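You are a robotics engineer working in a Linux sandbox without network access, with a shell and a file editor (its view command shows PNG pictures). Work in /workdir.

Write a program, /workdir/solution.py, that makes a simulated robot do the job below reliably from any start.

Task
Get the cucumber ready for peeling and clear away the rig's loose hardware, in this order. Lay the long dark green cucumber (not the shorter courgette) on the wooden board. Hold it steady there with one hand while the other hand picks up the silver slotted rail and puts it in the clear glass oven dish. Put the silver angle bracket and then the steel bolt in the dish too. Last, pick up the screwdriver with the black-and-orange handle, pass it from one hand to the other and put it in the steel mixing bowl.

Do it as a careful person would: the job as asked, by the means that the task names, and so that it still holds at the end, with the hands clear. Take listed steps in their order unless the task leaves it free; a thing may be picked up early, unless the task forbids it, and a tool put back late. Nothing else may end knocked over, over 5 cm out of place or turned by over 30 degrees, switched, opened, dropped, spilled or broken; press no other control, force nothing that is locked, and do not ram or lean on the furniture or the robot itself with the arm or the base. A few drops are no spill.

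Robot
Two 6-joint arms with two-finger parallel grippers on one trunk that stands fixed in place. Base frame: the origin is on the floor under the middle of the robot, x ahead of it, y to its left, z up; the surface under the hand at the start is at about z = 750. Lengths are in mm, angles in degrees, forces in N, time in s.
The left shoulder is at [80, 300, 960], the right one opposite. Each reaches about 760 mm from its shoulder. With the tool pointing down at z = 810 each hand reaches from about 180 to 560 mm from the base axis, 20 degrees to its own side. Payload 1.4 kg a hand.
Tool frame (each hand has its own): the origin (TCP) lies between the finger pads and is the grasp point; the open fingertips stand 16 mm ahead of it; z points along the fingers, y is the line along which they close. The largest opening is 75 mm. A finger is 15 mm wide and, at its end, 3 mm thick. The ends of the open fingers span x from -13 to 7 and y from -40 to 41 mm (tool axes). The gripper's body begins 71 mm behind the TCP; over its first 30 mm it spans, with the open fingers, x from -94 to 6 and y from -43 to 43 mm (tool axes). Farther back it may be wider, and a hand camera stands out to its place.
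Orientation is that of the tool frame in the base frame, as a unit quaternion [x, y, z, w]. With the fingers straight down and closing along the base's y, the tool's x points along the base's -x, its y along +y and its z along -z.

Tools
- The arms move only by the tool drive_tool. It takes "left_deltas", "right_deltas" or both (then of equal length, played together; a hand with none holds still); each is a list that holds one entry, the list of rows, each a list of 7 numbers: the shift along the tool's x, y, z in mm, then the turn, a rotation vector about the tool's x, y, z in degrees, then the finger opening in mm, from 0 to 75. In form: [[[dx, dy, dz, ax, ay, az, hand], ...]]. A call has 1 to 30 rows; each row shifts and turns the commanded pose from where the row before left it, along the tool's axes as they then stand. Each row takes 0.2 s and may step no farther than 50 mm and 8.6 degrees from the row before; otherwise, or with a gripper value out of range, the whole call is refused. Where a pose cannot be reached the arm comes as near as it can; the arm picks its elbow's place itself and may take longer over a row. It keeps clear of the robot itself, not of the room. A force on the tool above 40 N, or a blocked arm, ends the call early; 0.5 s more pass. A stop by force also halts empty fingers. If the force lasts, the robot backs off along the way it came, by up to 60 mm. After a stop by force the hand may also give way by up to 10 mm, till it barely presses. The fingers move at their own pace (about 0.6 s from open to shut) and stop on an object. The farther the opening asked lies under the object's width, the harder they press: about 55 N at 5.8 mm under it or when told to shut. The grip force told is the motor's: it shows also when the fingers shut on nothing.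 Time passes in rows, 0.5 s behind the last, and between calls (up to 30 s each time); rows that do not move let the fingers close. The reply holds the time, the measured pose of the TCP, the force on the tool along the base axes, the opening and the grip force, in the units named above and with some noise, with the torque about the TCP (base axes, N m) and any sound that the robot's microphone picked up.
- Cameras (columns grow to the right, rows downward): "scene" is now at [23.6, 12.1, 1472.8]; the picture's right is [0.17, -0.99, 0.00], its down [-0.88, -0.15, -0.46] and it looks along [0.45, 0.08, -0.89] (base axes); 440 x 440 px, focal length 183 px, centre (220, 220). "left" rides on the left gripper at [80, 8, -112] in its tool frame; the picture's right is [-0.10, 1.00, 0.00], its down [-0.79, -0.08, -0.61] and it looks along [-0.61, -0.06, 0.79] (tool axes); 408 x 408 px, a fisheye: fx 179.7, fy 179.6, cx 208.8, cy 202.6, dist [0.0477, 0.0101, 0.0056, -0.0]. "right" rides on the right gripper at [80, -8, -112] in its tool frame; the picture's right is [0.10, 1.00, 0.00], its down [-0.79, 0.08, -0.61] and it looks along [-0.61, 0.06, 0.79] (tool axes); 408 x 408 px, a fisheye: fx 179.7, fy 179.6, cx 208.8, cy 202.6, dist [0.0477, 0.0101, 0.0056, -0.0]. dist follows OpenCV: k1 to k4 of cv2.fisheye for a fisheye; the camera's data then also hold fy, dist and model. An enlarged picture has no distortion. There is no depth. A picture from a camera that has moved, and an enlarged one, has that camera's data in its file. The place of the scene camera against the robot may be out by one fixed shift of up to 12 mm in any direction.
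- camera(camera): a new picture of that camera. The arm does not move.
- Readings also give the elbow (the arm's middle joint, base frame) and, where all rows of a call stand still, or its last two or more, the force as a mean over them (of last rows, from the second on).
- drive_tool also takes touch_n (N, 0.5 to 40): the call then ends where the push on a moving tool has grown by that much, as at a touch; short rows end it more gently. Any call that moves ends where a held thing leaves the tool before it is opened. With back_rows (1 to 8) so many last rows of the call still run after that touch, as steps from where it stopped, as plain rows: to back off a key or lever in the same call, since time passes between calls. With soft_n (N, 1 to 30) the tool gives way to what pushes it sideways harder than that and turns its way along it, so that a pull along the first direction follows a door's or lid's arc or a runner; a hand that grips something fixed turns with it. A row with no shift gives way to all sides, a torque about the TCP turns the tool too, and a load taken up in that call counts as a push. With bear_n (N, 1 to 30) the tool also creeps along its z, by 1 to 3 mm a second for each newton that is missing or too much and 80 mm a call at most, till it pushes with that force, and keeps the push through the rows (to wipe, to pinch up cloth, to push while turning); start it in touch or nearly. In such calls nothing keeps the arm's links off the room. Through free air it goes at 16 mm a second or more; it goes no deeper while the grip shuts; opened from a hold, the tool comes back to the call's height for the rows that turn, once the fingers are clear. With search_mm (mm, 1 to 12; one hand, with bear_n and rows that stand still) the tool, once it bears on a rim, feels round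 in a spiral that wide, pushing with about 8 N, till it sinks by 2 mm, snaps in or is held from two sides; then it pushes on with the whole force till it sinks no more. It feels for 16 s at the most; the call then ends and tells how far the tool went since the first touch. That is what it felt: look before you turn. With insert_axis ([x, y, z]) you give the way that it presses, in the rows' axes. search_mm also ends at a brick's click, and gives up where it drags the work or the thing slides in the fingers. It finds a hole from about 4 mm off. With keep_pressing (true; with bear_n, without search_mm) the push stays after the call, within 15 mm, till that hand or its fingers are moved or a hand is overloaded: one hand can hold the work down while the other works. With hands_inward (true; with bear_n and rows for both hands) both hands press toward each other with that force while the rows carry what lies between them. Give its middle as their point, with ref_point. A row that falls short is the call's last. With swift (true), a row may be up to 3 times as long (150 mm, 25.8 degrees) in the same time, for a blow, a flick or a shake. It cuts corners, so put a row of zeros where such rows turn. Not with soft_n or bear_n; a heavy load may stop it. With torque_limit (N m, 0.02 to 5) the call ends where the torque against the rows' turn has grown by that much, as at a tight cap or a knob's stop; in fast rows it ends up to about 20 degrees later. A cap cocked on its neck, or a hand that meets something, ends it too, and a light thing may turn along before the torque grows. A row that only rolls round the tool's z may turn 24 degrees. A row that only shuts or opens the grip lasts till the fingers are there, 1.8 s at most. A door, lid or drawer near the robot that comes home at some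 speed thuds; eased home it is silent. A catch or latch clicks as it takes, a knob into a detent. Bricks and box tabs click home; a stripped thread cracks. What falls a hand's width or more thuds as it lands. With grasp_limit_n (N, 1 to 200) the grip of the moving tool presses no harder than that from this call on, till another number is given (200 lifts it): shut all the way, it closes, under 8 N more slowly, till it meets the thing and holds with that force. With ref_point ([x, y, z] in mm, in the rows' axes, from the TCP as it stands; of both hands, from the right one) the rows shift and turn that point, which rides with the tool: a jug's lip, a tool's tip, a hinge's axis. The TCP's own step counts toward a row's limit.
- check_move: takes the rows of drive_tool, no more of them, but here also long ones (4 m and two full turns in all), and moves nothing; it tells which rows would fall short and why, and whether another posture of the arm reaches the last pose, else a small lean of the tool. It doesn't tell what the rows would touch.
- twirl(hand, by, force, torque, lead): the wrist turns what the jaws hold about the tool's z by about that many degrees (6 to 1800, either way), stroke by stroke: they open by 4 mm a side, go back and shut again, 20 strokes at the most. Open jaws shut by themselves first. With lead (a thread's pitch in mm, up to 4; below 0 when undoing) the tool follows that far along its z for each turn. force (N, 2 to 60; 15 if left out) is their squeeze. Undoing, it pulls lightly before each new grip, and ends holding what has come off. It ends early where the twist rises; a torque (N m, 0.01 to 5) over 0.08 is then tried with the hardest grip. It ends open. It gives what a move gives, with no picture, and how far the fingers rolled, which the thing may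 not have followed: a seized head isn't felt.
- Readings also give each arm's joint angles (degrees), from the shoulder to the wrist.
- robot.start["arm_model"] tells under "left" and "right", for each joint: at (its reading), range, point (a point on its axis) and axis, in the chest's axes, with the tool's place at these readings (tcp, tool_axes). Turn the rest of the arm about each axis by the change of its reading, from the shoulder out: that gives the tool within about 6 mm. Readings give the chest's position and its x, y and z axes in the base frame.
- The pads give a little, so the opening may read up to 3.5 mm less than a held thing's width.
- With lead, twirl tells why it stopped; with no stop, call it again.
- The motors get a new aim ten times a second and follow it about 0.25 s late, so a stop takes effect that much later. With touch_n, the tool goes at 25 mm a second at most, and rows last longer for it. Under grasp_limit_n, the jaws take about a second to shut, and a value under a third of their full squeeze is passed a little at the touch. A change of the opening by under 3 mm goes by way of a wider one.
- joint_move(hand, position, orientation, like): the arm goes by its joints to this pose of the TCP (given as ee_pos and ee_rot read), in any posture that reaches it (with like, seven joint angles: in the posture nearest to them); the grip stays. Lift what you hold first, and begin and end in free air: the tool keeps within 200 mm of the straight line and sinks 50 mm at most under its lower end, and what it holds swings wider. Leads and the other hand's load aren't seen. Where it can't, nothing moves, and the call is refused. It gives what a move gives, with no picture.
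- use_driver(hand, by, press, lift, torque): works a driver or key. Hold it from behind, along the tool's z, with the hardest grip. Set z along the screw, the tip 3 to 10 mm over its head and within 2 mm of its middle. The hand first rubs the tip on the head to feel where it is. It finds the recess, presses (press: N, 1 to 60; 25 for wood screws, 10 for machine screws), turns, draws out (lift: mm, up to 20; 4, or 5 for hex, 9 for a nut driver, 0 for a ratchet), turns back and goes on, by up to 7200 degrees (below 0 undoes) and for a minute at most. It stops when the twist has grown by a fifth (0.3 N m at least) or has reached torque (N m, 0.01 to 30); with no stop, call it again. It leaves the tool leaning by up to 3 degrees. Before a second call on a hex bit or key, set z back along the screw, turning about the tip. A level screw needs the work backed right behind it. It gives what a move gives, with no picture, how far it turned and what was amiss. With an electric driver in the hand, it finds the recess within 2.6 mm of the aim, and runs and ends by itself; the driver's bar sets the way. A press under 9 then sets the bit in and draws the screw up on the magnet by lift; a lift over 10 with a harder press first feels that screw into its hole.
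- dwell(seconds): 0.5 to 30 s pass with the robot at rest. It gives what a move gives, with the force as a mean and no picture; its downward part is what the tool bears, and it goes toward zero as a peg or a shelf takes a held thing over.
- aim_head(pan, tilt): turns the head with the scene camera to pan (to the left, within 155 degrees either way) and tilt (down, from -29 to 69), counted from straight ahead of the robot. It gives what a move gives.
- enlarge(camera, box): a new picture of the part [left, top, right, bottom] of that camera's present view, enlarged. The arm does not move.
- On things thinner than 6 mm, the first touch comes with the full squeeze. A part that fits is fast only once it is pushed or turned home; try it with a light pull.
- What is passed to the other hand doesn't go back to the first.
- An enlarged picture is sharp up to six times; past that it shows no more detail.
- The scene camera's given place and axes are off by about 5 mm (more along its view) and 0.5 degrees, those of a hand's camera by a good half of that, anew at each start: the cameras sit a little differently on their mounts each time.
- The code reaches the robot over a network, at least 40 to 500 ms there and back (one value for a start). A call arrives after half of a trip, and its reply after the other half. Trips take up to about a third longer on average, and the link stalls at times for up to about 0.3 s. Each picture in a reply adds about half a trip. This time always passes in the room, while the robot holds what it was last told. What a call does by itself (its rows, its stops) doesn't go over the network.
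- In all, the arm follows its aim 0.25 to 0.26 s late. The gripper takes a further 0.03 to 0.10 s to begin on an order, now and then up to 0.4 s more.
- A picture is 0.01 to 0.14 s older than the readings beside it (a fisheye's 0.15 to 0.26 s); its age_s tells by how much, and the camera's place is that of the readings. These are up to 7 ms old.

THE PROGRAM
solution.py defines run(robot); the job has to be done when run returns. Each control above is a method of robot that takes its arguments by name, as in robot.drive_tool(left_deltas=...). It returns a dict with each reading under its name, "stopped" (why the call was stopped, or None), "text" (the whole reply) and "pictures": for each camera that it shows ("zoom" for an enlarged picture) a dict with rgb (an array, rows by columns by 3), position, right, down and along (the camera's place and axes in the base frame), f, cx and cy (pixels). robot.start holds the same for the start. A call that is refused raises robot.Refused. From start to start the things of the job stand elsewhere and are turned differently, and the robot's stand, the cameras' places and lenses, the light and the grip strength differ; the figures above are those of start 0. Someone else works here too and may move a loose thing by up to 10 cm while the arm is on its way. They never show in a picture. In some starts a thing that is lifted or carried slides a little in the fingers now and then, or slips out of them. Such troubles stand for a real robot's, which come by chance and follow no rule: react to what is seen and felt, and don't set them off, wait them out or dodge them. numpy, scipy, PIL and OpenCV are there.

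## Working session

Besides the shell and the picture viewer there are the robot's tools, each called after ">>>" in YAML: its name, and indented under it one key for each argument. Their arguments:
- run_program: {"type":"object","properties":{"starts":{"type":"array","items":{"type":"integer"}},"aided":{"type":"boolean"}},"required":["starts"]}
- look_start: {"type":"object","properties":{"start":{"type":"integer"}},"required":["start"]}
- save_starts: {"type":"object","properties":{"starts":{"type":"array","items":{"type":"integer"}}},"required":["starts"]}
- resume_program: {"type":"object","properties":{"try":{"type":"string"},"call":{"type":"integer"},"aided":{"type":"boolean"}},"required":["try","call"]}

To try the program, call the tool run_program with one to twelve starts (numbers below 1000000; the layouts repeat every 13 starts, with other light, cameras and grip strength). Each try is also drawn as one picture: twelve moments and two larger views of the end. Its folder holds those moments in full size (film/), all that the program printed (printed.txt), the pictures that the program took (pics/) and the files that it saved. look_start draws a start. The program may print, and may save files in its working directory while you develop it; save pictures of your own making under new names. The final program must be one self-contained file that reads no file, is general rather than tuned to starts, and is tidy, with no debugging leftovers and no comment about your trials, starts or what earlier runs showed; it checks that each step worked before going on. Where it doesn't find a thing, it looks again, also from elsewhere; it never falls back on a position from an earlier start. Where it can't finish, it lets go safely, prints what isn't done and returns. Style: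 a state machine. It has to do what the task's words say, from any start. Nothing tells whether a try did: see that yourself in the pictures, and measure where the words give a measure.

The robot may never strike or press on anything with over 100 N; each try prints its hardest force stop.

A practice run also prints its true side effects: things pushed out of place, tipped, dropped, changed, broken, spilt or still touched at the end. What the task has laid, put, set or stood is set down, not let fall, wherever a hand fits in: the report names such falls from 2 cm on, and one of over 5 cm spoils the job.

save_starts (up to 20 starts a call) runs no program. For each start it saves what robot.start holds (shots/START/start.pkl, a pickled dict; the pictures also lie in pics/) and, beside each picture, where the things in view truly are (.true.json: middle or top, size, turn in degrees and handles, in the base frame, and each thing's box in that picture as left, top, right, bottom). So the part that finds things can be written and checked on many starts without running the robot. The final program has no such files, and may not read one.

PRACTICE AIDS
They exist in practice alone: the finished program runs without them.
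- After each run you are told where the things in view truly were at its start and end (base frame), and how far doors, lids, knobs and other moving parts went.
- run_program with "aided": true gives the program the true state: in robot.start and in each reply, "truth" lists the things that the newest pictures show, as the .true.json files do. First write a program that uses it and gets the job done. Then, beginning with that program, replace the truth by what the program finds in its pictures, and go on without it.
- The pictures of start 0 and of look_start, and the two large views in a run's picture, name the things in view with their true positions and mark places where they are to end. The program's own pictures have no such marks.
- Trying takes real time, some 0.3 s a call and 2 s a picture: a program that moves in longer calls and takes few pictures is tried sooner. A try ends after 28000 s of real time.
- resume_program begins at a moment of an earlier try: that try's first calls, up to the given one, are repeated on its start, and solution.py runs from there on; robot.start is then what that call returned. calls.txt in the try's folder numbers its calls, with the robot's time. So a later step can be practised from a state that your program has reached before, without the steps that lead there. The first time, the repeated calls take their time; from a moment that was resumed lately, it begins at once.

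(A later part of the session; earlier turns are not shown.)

```bash
cd /workdir && cut -c1-210 runs/007_start0/log.txt | head -120
```

```text
[2 1s cpu1] == SURVEY cucumber
[11 8s cpu3]   notice board True [479.  20. 750.] 0 v1.00 m0.98 err [-4.  1.  0.] yaw 0 tilt 0/0
[11 8s cpu3]   notice bowl True [722. 200. 750.] 0 v1.00 m1.00 err [-1.  1.  2.] yaw 0 tilt 0/0
[11 8s cpu3]   notice dish True [ 689. -264.  750.] 95 v1.00 m0.90 err [3. 3. 0.] yaw -1 tilt 0/0
[11 8s cpu3]   notice gauge NONE
[11 8s cpu4]   notice gourd True [ 401. -508.  750.] 152 v0.77 m0.93 err [-8.  1.  6.] yaw 1 tilt 4/0
[11 8s cpu5]   notice cucumber True [327. 351. 750.] -141 v0.85 m0.91 err [18.  1.  0.] yaw 180 tilt 0/0
[11 8s cpu6]   notice screwdriver True [ 462. -330.  750.] 178 v1.00 m0.72 err [-0. -1.  0.] yaw -2 tilt 0/0
[11 8s cpu6]   notice rail True [ 492. -223.  750.] 0 v1.00 m0.98 err [-2.  0.  0.] yaw 0 tilt 0/0
[11 8s cpu6]   notice bracket True [ 493. -254.  750.] 180 v0.84 m0.94 err [-0. -0.  0.] yaw 0 tilt 0/0
[11 8s cpu6]   notice bolt True [ 353. -147.  750.] -146 v1.00 m0.66 err [-0. -1. -0.] yaw -1 tilt 0/0
[12 8s cpu7]    left look [12.1 -2.8 -1.7] [ 2.6 -0.9 -1. ] 
[13 8s cpu7]    left tips False [  80.4    7.7 -112. ]
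[13 8s cpu7]   notice gauge True [364. 633. 750.] 0 v0.68 m0.89 err [ 1.  3. 90.] yaw 0 tilt 0/0
[13 8s cpu7] == FIND cucumber
[13 8s cpu7] == PICK cucumber
[13 8s cpu7]    route [6]
[14 20s cpu7]    left travel [420. 300. 940.] lean10 yaw-0 err [-3.6  0.3 -1.4] q [-2. 17. 93. 61. 87. -1.]
[15 20s cpu7]    left look [ 0.4 -0.3  0.6] [0.  0.2 0.2] 
[16 20s cpu7]    left tips True [  74.     3.2 -108.1]
[16 20s cpu8]    route [14]
[17 24s cpu8]    left travel [332. 355. 842.] lean12 yaw39 err [3.4 1.5 1.1] q [-15.   7. 128.  34.  92.  24.]
[18 26s cpu8]    left grip 75 -> 74.9
[19 26s cpu8]    left look [-3.7 -0.8  2.5] [-0.1 -0.1 -0.1] 
[20 26s cpu9]   notice cucumber True [315. 342. 750.] -141 v0.91 m0.93 err [33. -0.  0.] yaw -180 tilt 0/0
[21 29s cpu9]    left grip 75 -> 74.9
[22 30s cpu9]    left glide [320. 346. 842.] err [-1.7 -0.7  0.2] 0.1 F [2.3, 1.3, -0.1] 
[23 33s cpu9]    left glide [320. 346. 821.] err [-0.6 -0.9 -0.5] 0.2 F [0.2, 0.5, 1.5] 
[24 36s cpu9]    left glide [320. 346. 772.] err [-0.1  1.3 -0. ] 0.4 F [0.6, -1.0, 1.4] 
[25 36s cpu9]    left look [ 1.   0.4 -0. ] [-0.1 -0.  -0.1] 
[26 36s cpu9]    descend True [320. 346. 772.] lean12 yaw39 at [-7.  0. 22.] err [33. -0.  0.] yaw -180 tilt 0/0
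[27 39s cpu9]    left grip 0 -> 33.8
[27 39s cpu9] == PLACE cucumber
[27 39s cpu10]    route [11, 28, 7]
[30 48s cpu10]    left travel [480.  20. 815.] lean12 yaw-0 err [ 0.1 -1.8  2.2] q [33. 55. 60. 55. 94. 33.]
[31 48s cpu10]    left look [0. 0. 0.] [0. 0. 0.] held err [24.  5.  1.] yaw 180 tilt 1/1
[32 48s cpu10]   notice board True [479.  20. 750.] 0 v0.65 m0.97 err [-4.  1.  0.] yaw 0 tilt 0/0
[32 48s cpu10]    set_down [480.  20. 793.] lean12 yaw-0 low 772.0
[33 51s cpu10]    STOP stopped in row 2 (left hand): the force on the tool changed by as much as was asked; the commanded pose now lies on the row's line, as far along as the tool got [2.1, -0.8, -2.6] [-0.6, -
[34 52s cpu10]    left grip 0 -> 33.8
[34 52s cpu10]    left glide [480.  20. 805.] err [-4.2  1.9 -1.1] 1.0 F [0.6, -0.3, -3.0] touch
[35 54s cpu10]    STOP stopped in row 1 (left hand): the force on the tool changed by as much as was asked; the commanded pose now lies on the row's line, as far along as the tool got [0.1, 0.5, -1.6] [-0.2, -0
[36 55s cpu10]    left grip 0 -> 33.8
[36 55s cpu10]    left glide [480.  20. 805.] err [-7.3  3.2 -6.3] 1.9 F [-0.2, -0.5, -0.9] touch
[37 57s cpu10]    left glide [473.  23. 828.] err [ -6.5   4.1 -10.8] 2.3 F [-0.1, -0.9, -6.3] 
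[37 57s cpu10] !! TROUBLE something is in the way of the cucumber
[37 57s cpu10] == RECOVER cucumber
[37 57s cpu10]    right travel [ 230. -450.  950.] lean0 yaw-0 err [ 1.1 -1.   2.2] q [-35.  -1. 112.  69.  90. -35.]
[37 57s cpu10] == PLACE cucumber
[37 57s cpu10]    route [2, 3, 1]
[40 61s cpu10]    left travel [480.  20. 815.] lean12 yaw-0 err [ 1.2 -1.3  4. ] q [33. 55. 60. 55. 94. 33.]
[41 61s cpu11]    left look [0. 0. 0.] [0. 0. 0.] held err [23.  4.  1.] yaw -180 tilt 1/1
[42 61s cpu11]   notice board True [479.  20. 750.] 0 v0.66 m0.97 err [-4.  1.  0.] yaw 0 tilt 0/0
[42 61s cpu11]    set_down [480.  20. 793.] lean12 yaw-0 low 772.0
[43 63s cpu11]    left glide [480.  20. 815.] err [-0.1  0.6  0.8] 0.5 F [-10.2, 6.3, -4.3] 
[44 64s cpu11]    left glide [480.  20. 805.] err [ 1.5 -0.4  0.5] 0.2 F [-0.3, 0.0, -1.8] 
[45 67s cpu11]    left glide [480.  20. 786.] err [ 0.8 -0.1  9.4] 0.5 F [4.7, -3.0, 1.3] 
[46 68s cpu11]    left grip 48 -> 47.8
[47 70s cpu11]    left glide [484.  17. 810.] err [ 1.1 -0.8 -2.5] 0.2 F [-0.7, -0.7, -1.6] 
[48 72s cpu11]    left glide [485.  17. 815.] err [-0.9 -0.3  0.3] 0.1 F [-5.9, 3.9, -2.8] 
[49 74s cpu11]    left grip 75 -> 74.9
[49 74s cpu11] == CHECK cucumber
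[50 74s cpu11]    left look [0. 0. 0.] [0. 0. 0.] 
[51 74s cpu12]   notice cucumber True [455.  23. 772.] -1 v0.75 m0.75 err [-45.  -1.   0.] yaw -1 tilt 0/0
[51 74s cpu12]   notice bolt False [ 353. -147.  750.] -146 v0.00 m0.00 err [-0. -1. -0.] yaw -1 tilt 0/0
[51 74s cpu12] == FIND rail
[51 74s cpu12] == HOLD rail
[51 74s cpu12]    route [4, 6]
[53 78s cpu12]    left travel [448.  23. 864.] lean12 yaw-1 err [-0.9 -1.5  0.2] q [35. 45. 67. 58. 94. 34.]
[54 80s cpu12]    left grip 75 -> 74.9
[55 80s cpu12]    left look [-7.2  5.2 -2. ] [0.7 0.2 0.1] 
[56 80s cpu13]   notice cucumber NONE
[56 80s cpu13]   notice bolt True [ 351. -148.  750.] -144 v0.71 m0.83 err [ 2. -1. -0.] yaw 0 tilt 0/0
[56 80s cpu13] !! TROUBLE the cucumber is not where it was
[56 80s cpu13] == RECOVER rail
[56 80s cpu13]    route [16]
[57 86s cpu13]    left travel [300. 320. 960.] lean0 yaw-0 err [1.3 1.5 2. ] q [ -6.   3. 106.  72.  88.  -5.]
[57 86s cpu13]    right travel [ 230. -450.  950.] lean0 yaw-0 err [ 1.1 -1.   2.2] q [-35.  -1. 112.  69.  90. -35.]
[57 86s cpu13] == FIND rail
[57 86s cpu13]    right travel [ 230. -450.  950.] lean0 yaw-0 err [ 1.1 -1.   2.2] q [-35.  -1. 112.  69.  90. -35.]
[57 86s cpu13]    left travel [300. 320. 960.] lean0 yaw-0 err [1.3 1.5 2. ] q [ -6.   3. 106.  72.  88.  -5.]
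[64 86s cpu15]   notice board True [480.  20. 750.] 0 v1.00 m0.86 err [-2.  1.  0.] yaw 0 tilt 0/0
[64 86s cpu15]   notice bowl True [722. 200. 750.] 0 v1.00 m1.00 err [-1.  1.  2.] yaw 0 tilt 0/0
[64 86s cpu16]   notice dish True [ 689. -264.  750.] 95 v1.00 m0.90 err [3. 3. 0.] yaw -1 tilt 0/0
[64 86s cpu16]   notice gauge True [361. 636. 750.] 1 v0.30 m0.89 err [-1.  6. 90.] yaw 1 tilt 0/0
[64 86s cpu16]   notice gourd True [ 401. -508.  750.] 152 v0.77 m0.93 err [-8.  1.  6.] yaw 1 tilt 4/0
[64 86s cpu17]   notice screwdriver True [ 462. -330.  750.] 178 v1.00 m0.73 err [-0. -1.  0.] yaw -2 tilt 0/0
[64 86s cpu17]   notice rail True [ 492. -223.  750.] 0 v0.77 m0.98 err [-2.  0.  0.] yaw 0 tilt 0/0
[64 86s cpu17]   notice bracket True [ 493. -254.  750.] 180 v0.84 m0.94 err [-0. -0.  0.] yaw 0 tilt 0/0
[64 86s cpu17]   notice bolt True [ 354. -147.  750.] -144 v1.00 m0.66 err [-1. -1. -0.] yaw 0 tilt 0/0
[65 95s cpu18]    right grip 75 -> 74.9
[65 95s cpu18]    route [16]
[66 98s cpu18]    right travel [ 340. -260.  920.] lean0 yaw-0 err [ 1.9  1.  -1.9] q [  7.  14. 103.  63.  90.   7.]
[67 98s cpu18]    right look [12.4 -0.6  2.1] [-1.2 -1.  -3.1] 
[68 98s cpu18]    right tips True [  74.9   -7.9 -112.1]
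[76 106s cpu21]    right grip 75 -> 74.9
[76 106s cpu21]    route [13]
[77 109s cpu21]    right travel [ 560. -250.  930.] lean25 yaw-0 err [ 3.9 -3.1  2.1] q [ 6. 38. 67. 51. 92.  3.]
[78 109s cpu21]    right look [-5.5  3.1 -3.2] [0.2 0.4 0.2] 
[86 116s cpu23]    right grip 75 -> 74.9
[86 116s cpu23]    route [11]
[87 119s cpu23]    right travel [400. -70. 940.] lean10 yaw30 err [-6.6 -3.7 -5. ] q [34. 31. 75. 66. 90.  0.]
[88 119s cpu23]    right look [ 2.6 -6.5 -0. ] [-1.2 -0.2 -0.2] 
[96 126s cpu26]    right grip 75 -> 74.9
[96 126s cpu26]    route [20]
[97 131s cpu26]    right travel [ 420. -430.  950.] lean10 yaw-20 err [3.  3.  0.3] q [-20.  23.  83.  63.  89.  -3.]
[98 131s cpu26]    right look [-1.   1.3  1.1] [-0.1 -0.3  0.2] 
[106 137s cpu28]    left grip 75 -> 74.9
[106 137s cpu28]    route [7]
[107 140s cpu28]    left travel [420. 300. 940.] lean10 yaw-0 err [ 2.5 -0.6  2.1] q [-1. 20. 89. 62. 87. -1.]
[108 140s cpu28]    left look [-0.8  1.5  0.6] [0.1 0.  0.2] 
[116 146s cpu30]    left grip 75 -> 74.9
[116 146s cpu30]    route [13]
[117 150s cpu30]    left travel [380.  90. 940.] lean10 yaw-30 err [-1.   3.5  0.6] q [32. 23. 85. 63. 87.  3.]
[118 150s cpu30]    left look [0.  2.7 0.9] [ 0.  -0.1 -0. ] 
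[126 156s cpu33]    left grip 75 -> 74.9
[126 156s cpu33]    route [8]
[127 159s cpu33]    left travel [540. 200. 960.] lean30 yaw-10 err [ 2.1 -2.7  0.9] q [12. 30. 73. 47. 88.  2.]
[128 159s cpu33]    left look [0. 0. 0.] [0. 0. 0.] 
[136 166s cpu35]    left grip 75 -> 74.9
```

```bash
cd /workdir && wc -l dev/*.py && cat dev/p1_geometry.py
```

```text
    20 dev/a1.py
    14 dev/a10.py
    23 dev/a2.py
    30 dev/a3.py
    35 dev/a4.py
    29 dev/a5.py
    20 dev/a6.py
    25 dev/a7.py
    21 dev/a8.py
    11 dev/a9.py
    35 dev/b1.py
    26 dev/base.py
    69 dev/base2.py
    16 dev/geo.py
    78 dev/grid.py
    33 dev/kin.py
    27 dev/lib.py
    16 dev/mont.py
   353 dev/p1_geometry.py
   199 dev/p2_shapes.py
   254 dev/p3_vision.py
   219 dev/p4_robot.py
   208 dev/p5_planning.py
   456 dev/p6_job.py
    17 dev/x1.py
    27 dev/x2.py
    23 dev/x3.py
    18 dev/x4.py
    86 dev/z_debug.py
  2388 total
import collections
import contextlib
import enum
import functools
import itertools

import cv2
import numpy as np
from scipy.spatial.transform import Rotation

TABLE = 750.0           # height of the table top
PITCH = 100.0           # spacing of the lines ruled on the table
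UP = np.array([0.0, 0.0, 1.0])
FINGERS_DOWN = np.diag([-1.0, 1.0, -1.0])
OPEN = 75.0


# ---------------------------------------------------------------- geometry

def rotation(vector):
    """Rotation matrix of a rotation vector in radians."""
    return cv2.Rodrigues(np.asarray(vector, float))[0]


def turn(axis, degrees):
    return rotation(np.radians(degrees) * np.asarray(axis, float))


def rotvec(matrix):
    return Rotation.from_matrix(matrix).as_rotvec()


def unit(vector):
    return np.asarray(vector, float) / (np.linalg.norm(vector) + 1e-12)


def heading(degrees):
    return np.array([np.cos(np.radians(degrees)), np.sin(np.radians(degrees)), 0.0])


def bearing(vector):
    return float(np.degrees(np.arctan2(vector[1], vector[0])))


def dot(first, second):
    return (first * second).sum(-1)


def spun(vectors, axis, angles):
    """Vectors turned about an axis by angles in radians."""
    angles = np.asarray(angles)[..., None]
    along = dot(vectors, axis)[..., None] * axis
    return along + (vectors - along) * np.cos(angles) + np.cross(axis, vectors) * np.sin(angles)


def angle_about(axis, first, second):
    """Radians by which first must turn about the axis to lie over second."""
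    return np.arctan2(np.cross(first, second) @ axis, dot(first, second) - (first @ axis) * (second @ axis))


class Pose:
    """A place p and axes R (as columns), or a whole stack of them."""

    def __init__(self, p=(0, 0, 0), R=None):
        self.p = np.array(p, float)
        self.R = np.eye(3) if R is None else np.array(R, float)

    def __matmul__(self, other):
        return Pose(self.p + (self.R @ other.p[..., None])[..., 0], self.R @ other.R)

    def __getitem__(self, index):
        return Pose(self.p[index], np.broadcast_to(self.R, self.p.shape + (3,))[index])

    def inverse(self):
        return Pose(-self.R.T @ self.p, self.R.T)

    def to_world(self, points):
        return np.asarray(points, float) @ self.R.T + self.p

    def to_local(self, points):
        return (np.asarray(points, float) - self.p) @ self.R

    def shifted(self, vector):
        return Pose(self.p + vector, self.R)

    def raised(self, height):
        return self.shifted(height * UP)

    def backed(self, distance):
        """This tool pose, drawn back along its fingers."""
        return self.shifted(-distance * self.R[..., 2])

    def nudged(self, step):
        """This pose after a shift and a turn about its own origin, both in base axes."""
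        return Pose(self.p + step[:3], rotation(step[3:]) @ self.R)

    def step_to(self, other):
        return np.r_[other.p - self.p, rotvec(other.R @ self.R.T)]


def attitudes(yaws, pitches, rolls):
    """The rotation matrices for all combinations of these angles."""
    return Rotation.from_euler("ZYX", list(itertools.product(yaws, pitches, rolls)), degrees=True).as_matrix()


def upright(x, y, z, yaw):
    return Pose([x, y, z], turn(UP, yaw))


def pointing(p, yaw=0.0, lean=0.0, toward=0.0):
    """Tool pose with the fingers down, turned by yaw, then leaning toward a bearing."""
    return Pose(p, turn(heading(toward - 90), lean) @ turn(UP, yaw) @ FINGERS_DOWN)


# ---------------------------------------------------------------- cameras

class View:
    """One picture with its lens, and the pose it was truly taken from."""

    def __init__(self, picture):
        self.rgb = picture["rgb"].astype(np.float32)
        u, _, v = np.linalg.svd(np.array([picture[k] for k in ("right", "down", "along")], float).T)
        self.pose = Pose(picture["position"], u @ v)
        self.focal = np.array([picture["f"], picture.get("fy", picture["f"])], float)
        self.centre = np.array([picture["cx"], picture["cy"]], float) - 0.5
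        self.fisheye = picture["dist"] if picture.get("model") == "fisheye" else None
        self.size = self.rgb.shape[0]
        self.hidden = np.zeros(self.rgb.shape[:2], np.uint8)
        if self.fisheye is not None:
            rows, columns = np.indices(self.hidden.shape)
            self.hidden[np.hypot(columns - self.centre[0], rows - self.centre[1]) > 0.5 * self.size] = 1

    def project(self, points):
        local = self.pose.to_local(points)
        if self.fisheye is None:
            return self.centre + self.focal * local[..., :2] / np.maximum(local[..., 2:], 1.0)
        radius = np.hypot(local[..., 0], local[..., 1]) + 1e-9
        angle = np.arctan2(radius, local[..., 2])
        bent = angle * np.polyval([*self.fisheye[::-1], 1.0], angle ** 2)
        return self.centre + self.focal * local[..., :2] * (bent / radius)[..., None]

    def rays(self, pixels):
        """Directions in the base frame through these pixels."""
        flat = (np.asarray(pixels, float) - self.centre) / self.focal
        if self.fisheye is None:
            return np.concatenate([flat, np.ones_like(flat[..., :1])], -1) @ self.pose.R.T
        bent = np.linalg.norm(flat, axis=-1, keepdims=True) + 1e-9
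        angle = bent
        for _ in range(6):
            angle = bent / np.polyval([*self.fisheye[::-1], 1.0], angle ** 2)
        return np.concatenate([flat / bent * np.sin(angle), np.cos(angle)], -1) @ self.pose.R.T

    def on_level(self, pixels, height):
        rays = self.rays(pixels)
        return self.pose.p + rays * (height - self.pose.p[2]) / np.minimum(rays[..., 2:], -1e-3)

    def hide(self, clouds):
        """Mark what lies behind these convex clouds of points as out of sight."""
        for cloud in clouds:
            cloud = cloud[self.pose.to_local(cloud)[:, 2] > 10]
            if len(cloud) > 2:
                outline = cv2.convexHull(self.project(cloud).clip(-3000, 3000).astype(np.int32))
                cv2.fillConvexPoly(self.hidden, outline, 1)
                cv2.polylines(self.hidden, [outline], True, 1, 5)

    def sample(self, points):
        """The colours where a grid of points shows, and which of them are in sight."""
        pixels = self.project(points).astype(np.float32)
        columns, rows = np.ascontiguousarray(pixels[..., 0]), np.ascontiguousarray(pixels[..., 1])
        inside = (pixels.min(-1) > 1) & (pixels.max(-1) < self.size - 2)
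        inside &= cv2.remap(self.hidden, columns, rows, cv2.INTER_NEAREST) == 0
        return cv2.remap(self.rgb, columns, rows, cv2.INTER_LINEAR), inside


def table_points(centre, half, step):
    """A grid of points on the table, to half (one number, or x and y) around the centre."""
    x, y = np.meshgrid(*[c + np.arange(-h, h + step / 2, step)
                         for c, h in zip(centre[:2], np.broadcast_to(half, 2))], indexing="ij")
    return np.stack([x, y, np.full_like(x, TABLE)], -1)


def chroma(rgb):
    """Redness (log R/G) and yellowness (log G/B): colour apart from brightness."""
    logs = np.log(rgb + 4.0)
    return logs[..., 0] - logs[..., 1], logs[..., 1] - logs[..., 2]


def table_colour(rgb):
    """The table's colour among these pixels (the yellowest thing there is), or None."""
    red, yellow = chroma(rgb)
    warm = (red > 0.15) & (red < 0.6) & (yellow > 0.55)
    if warm.sum() < 500:
        return None
    return np.median(rgb[warm & (yellow > np.percentile(yellow[warm], 85) - 0.15)], 0)


# ---------------------------------------------------------------- the table's grid as a gauge

def grid_marks(view, centre, half, step=1.5):
    """Points on the table's lines: rays in camera axes, the base axis each line fixes, weights."""
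    points = table_points(centre, half, step)
    image, usable = view.sample(points)
    away = points - view.pose.p
    usable &= (away ** 2).sum(-1) / abs(away[0, 0, 2]) / view.focal[0] < 4.5
    smooth = cv2.GaussianBlur(image, (0, 0), 1.5)
    colour = table_colour(smooth[usable])
    if colour is None:
        return np.zeros((0, 3)), np.zeros(0, int), np.zeros(0)
    red, yellow = np.subtract(chroma(smooth), np.reshape(chroma(colour), (2, 1, 1)))
    table = usable & (abs(red - 0.02) < 0.11) & (yellow > -0.22)
    table = cv2.erode(table.astype(np.uint8), np.ones((5, 5))).astype(np.float32)
    light = np.log(image[..., 1] + 0.5 * image[..., 0] + 4)
    found = []
    for axis in (0, 1):
        shade, mask, places = [np.ascontiguousarray(a if axis else a.swapaxes(0, 1))
                               for a in (light, table, points)]
        shade = cv2.GaussianBlur(shade, (0, 1), 1.0)
        mask = mask * np.roll(mask, 4, 1) * np.roll(mask, -4, 1)
        cover = cv2.blur(mask, (1, 13))
        flanks = [cv2.blur((np.roll(shade, k, 1) - shade) * mask, (1, 13)) / (cover + 1e-6)
                  for k in (4, -4)]
        depth = (flanks[0] + flanks[1]) / 2
        peak = (cover > 0.75) & (np.minimum(*flanks) > 0.018) & (depth < 0.2)
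        peak &= depth >= cv2.dilate(depth * (cover > 0.75), np.ones((1, 15)))
        peak[np.arange(len(peak)) % 4 > 0] = False
        before, at, after = np.roll(depth, 1, 1)[peak], depth[peak], np.roll(depth, -1, 1)[peak]
        marks = places[peak]
        marks[:, axis] += step * np.clip(
            0.5 * (before - after) / np.minimum(before - 2 * at + after, -1e-6), -0.5, 0.5)
        found.append((view.pose.to_local(marks), np.full(len(at), axis), np.minimum(at / 0.06, 1)))
    return [np.concatenate(part) for part in zip(*found)]


def fit_grid(marks, frame, mount, phase, spread, step=np.zeros(6),
             scales=(20, 14, 9, 6, 4, 2.5, 1.5, 1.5)):
    """The step of a frame that carries a camera (at mount) which puts the marks on the grid.

    Returns the step, its covariance, and which marks agree with it."""
    rays, axis, weight = marks
    index = np.arange(len(axis))
    prior = np.linalg.inv(spread)
    for scale in np.repeat(scales, 3):
        moved = frame.nudged(step)
        camera = moved @ mount
        way = rays @ camera.R.T
        way = way / -np.minimum(way[:, 2:], -1e-3)
        hits = camera.p + way * (camera.p[2] - TABLE)
        miss = (hits[index, axis] - phase[axis] + PITCH / 2) % PITCH - PITCH / 2
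        slope = np.c_[np.eye(2)[axis], way[index, axis]]
        jacobian = np.c_[slope, np.cross(hits - moved.p, slope)]
        slant = np.linalg.norm(way, axis=1)
        width = scale * slant / 1.2
        trust = weight / (1 + (miss / width) ** 2) ** 2 / width ** 2 / 3
        information = jacobian.T @ (jacobian * trust[:, None]) + prior
        step = step - np.linalg.solve(information, jacobian.T @ (trust * miss) + prior @ step)
    return step, np.linalg.inv(information), abs(miss) < 1.6 * slant


def spread_of(mm, degrees):
    return np.diag(np.r_[np.full(3, mm), np.full(3, np.radians(degrees))] ** 2)


# ---------------------------------------------------------------- arm kinematics

class Kinematics:
    """The six joints of an arm, with room for the errors that its motors' readings hide.

    errors holds six joint offsets, then a shift and a turn of the whole arm about the
    place where its tool stood at the start."""

    JOINTS = [0, 1, 3, 4, 5, 6]

    def __init__(self, model, chest):
        self.home = np.radians(model["at"])[self.JOINTS]
        self.limits = np.radians(model["range"])[self.JOINTS]
        self.points = np.array(model["point"])[self.JOINTS] + chest
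        self.axes = np.array([unit(model["axis"][j]) for j in self.JOINTS])
        u, _, v = np.linalg.svd(np.array(model["tool_axes"]).T)
        self.tool = Pose(np.array(model["tcp"]) + chest, u @ v)
        self.set_errors(np.zeros(12))

    def set_errors(self, errors):
        self.errors = errors
        spin = rotation(errors[9:])
        bent = self.chain(self.home + errors[:6])[0]
        self.stand = Pose(self.tool.p + errors[6:9] - spin @ bent.p, spin)

    def chain(self, joints):
        """Tool pose, joint places and joint axes, as the motors would have them."""
        spin, shift, places, axes = np.eye(3), np.zeros(3), [], []
        for point, axis, angle in zip(self.points, self.axes, joints - self.home):
            places.append(spin @ point + shift)
            axes.append(spin @ axis)
            spin = spin @ rotation(axis * angle)
            shift = places[-1] - spin @ point
        return Pose(shift, spin) @ self.tool, np.array(places), np.array(axes)

    def as_read(self, joints):
        return self.chain(joints)[0]

    def true(self, joints):
        return self.stand @ self.chain(joints + self.errors[:6])[0]

    def refine(self, joints, tool):
        """Sharpen coarsely read joint angles by the finer reading of the tool's pose."""
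        pose, places, axes = self.chain(joints)
        scale = np.repeat([1.0, 300.0], 3)
        jacobian = np.c_[np.cross(axes, pose.p - places), axes] * scale
        return joints + np.linalg.solve(jacobian @ jacobian.T + 400 * np.eye(6),
                                        jacobian @ (pose.step_to(tool) * scale))

    def skeleton(self, joints):
        """The true tool pose, and the corners of the arm from the shoulder to the wrist."""
        tool, (_, shoulder, elbow, wrist, swivel, _), axes = self.chain(joints + self.errors[:6])
        crook = elbow + 60 * unit(spun(wrist - elbow, axes[2], np.radians(-76)))
        return self.stand @ tool, self.stand.to_world([shoulder, elbow, crook, wrist, swivel])

    def solve(self, pose):
        """Joint readings that truly bring the tool to a pose (or a stack of them), elbow up.

        Also returns the degrees left to the nearest joint's end: below 0 the pose is out of reach."""
        base, shoulder, elbow, wrist, swivel, roll = self.points
        yaw_axis, pitch_axis, _, _, swivel_axis, roll_axis = self.axes
        moved = self.stand.inverse() @ pose @ self.tool.inverse()
        hub = roll + roll_axis * ((swivel - roll) @ roll_axis)
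        outward = moved.p + moved.R @ hub - base
        yaw = angle_about(yaw_axis, hub - base, outward)
        fingers = spun(moved.R @ roll_axis, yaw_axis, -yaw)
        side = pitch_axis @ np.cross(swivel_axis, roll_axis)
        swing = np.arcsin(np.clip(fingers @ pitch_axis * np.sign(side), -1, 1)) \
            - np.arctan(pitch_axis @ roll_axis / side)
        pitch = angle_about(pitch_axis, spun(roll_axis, swivel_axis, swing), fingers)
        twist = angle_about(roll_axis, (spun(pitch_axis, yaw_axis, yaw)[..., None, :] @ moved.R)[..., 0, :],
                            spun(pitch_axis, swivel_axis, -swing))
        reach = base + spun(outward, yaw_axis, -yaw) - spun(hub - wrist, pitch_axis, pitch) - shoulder
        upper, fore = elbow - shoulder, wrist - elbow
        cosine = (dot(reach, reach) - upper @ upper - fore @ fore) / 2 / np.sqrt((upper @ upper) * (fore @ fore))
        crook = np.arccos(np.clip(cosine, -1, 1))
        bend = crook - angle_about(pitch_axis, upper, fore)
        lift = angle_about(pitch_axis, upper + spun(fore, pitch_axis, bend), reach)
        joints = self.home - self.errors[:6] + np.stack([yaw, lift, bend, pitch - lift - bend, swing, twist], -1)
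        room = np.minimum(joints - self.limits[:, 0], self.limits[:, 1] - joints).min(-1)
        return joints, np.minimum(np.degrees(room), np.degrees(crook) - 14)

    def sensitivity(self, joints):
        """How the true tool pose changes with each of the errors."""
        errors, before = self.errors, self.true(joints)
        columns = []
        for change in np.eye(12) * 1e-4:
            self.set_errors(errors + change)
            columns.append(before.step_to(self.true(joints)) / 1e-4)
        self.set_errors(errors)
        return np.array(columns).T
```

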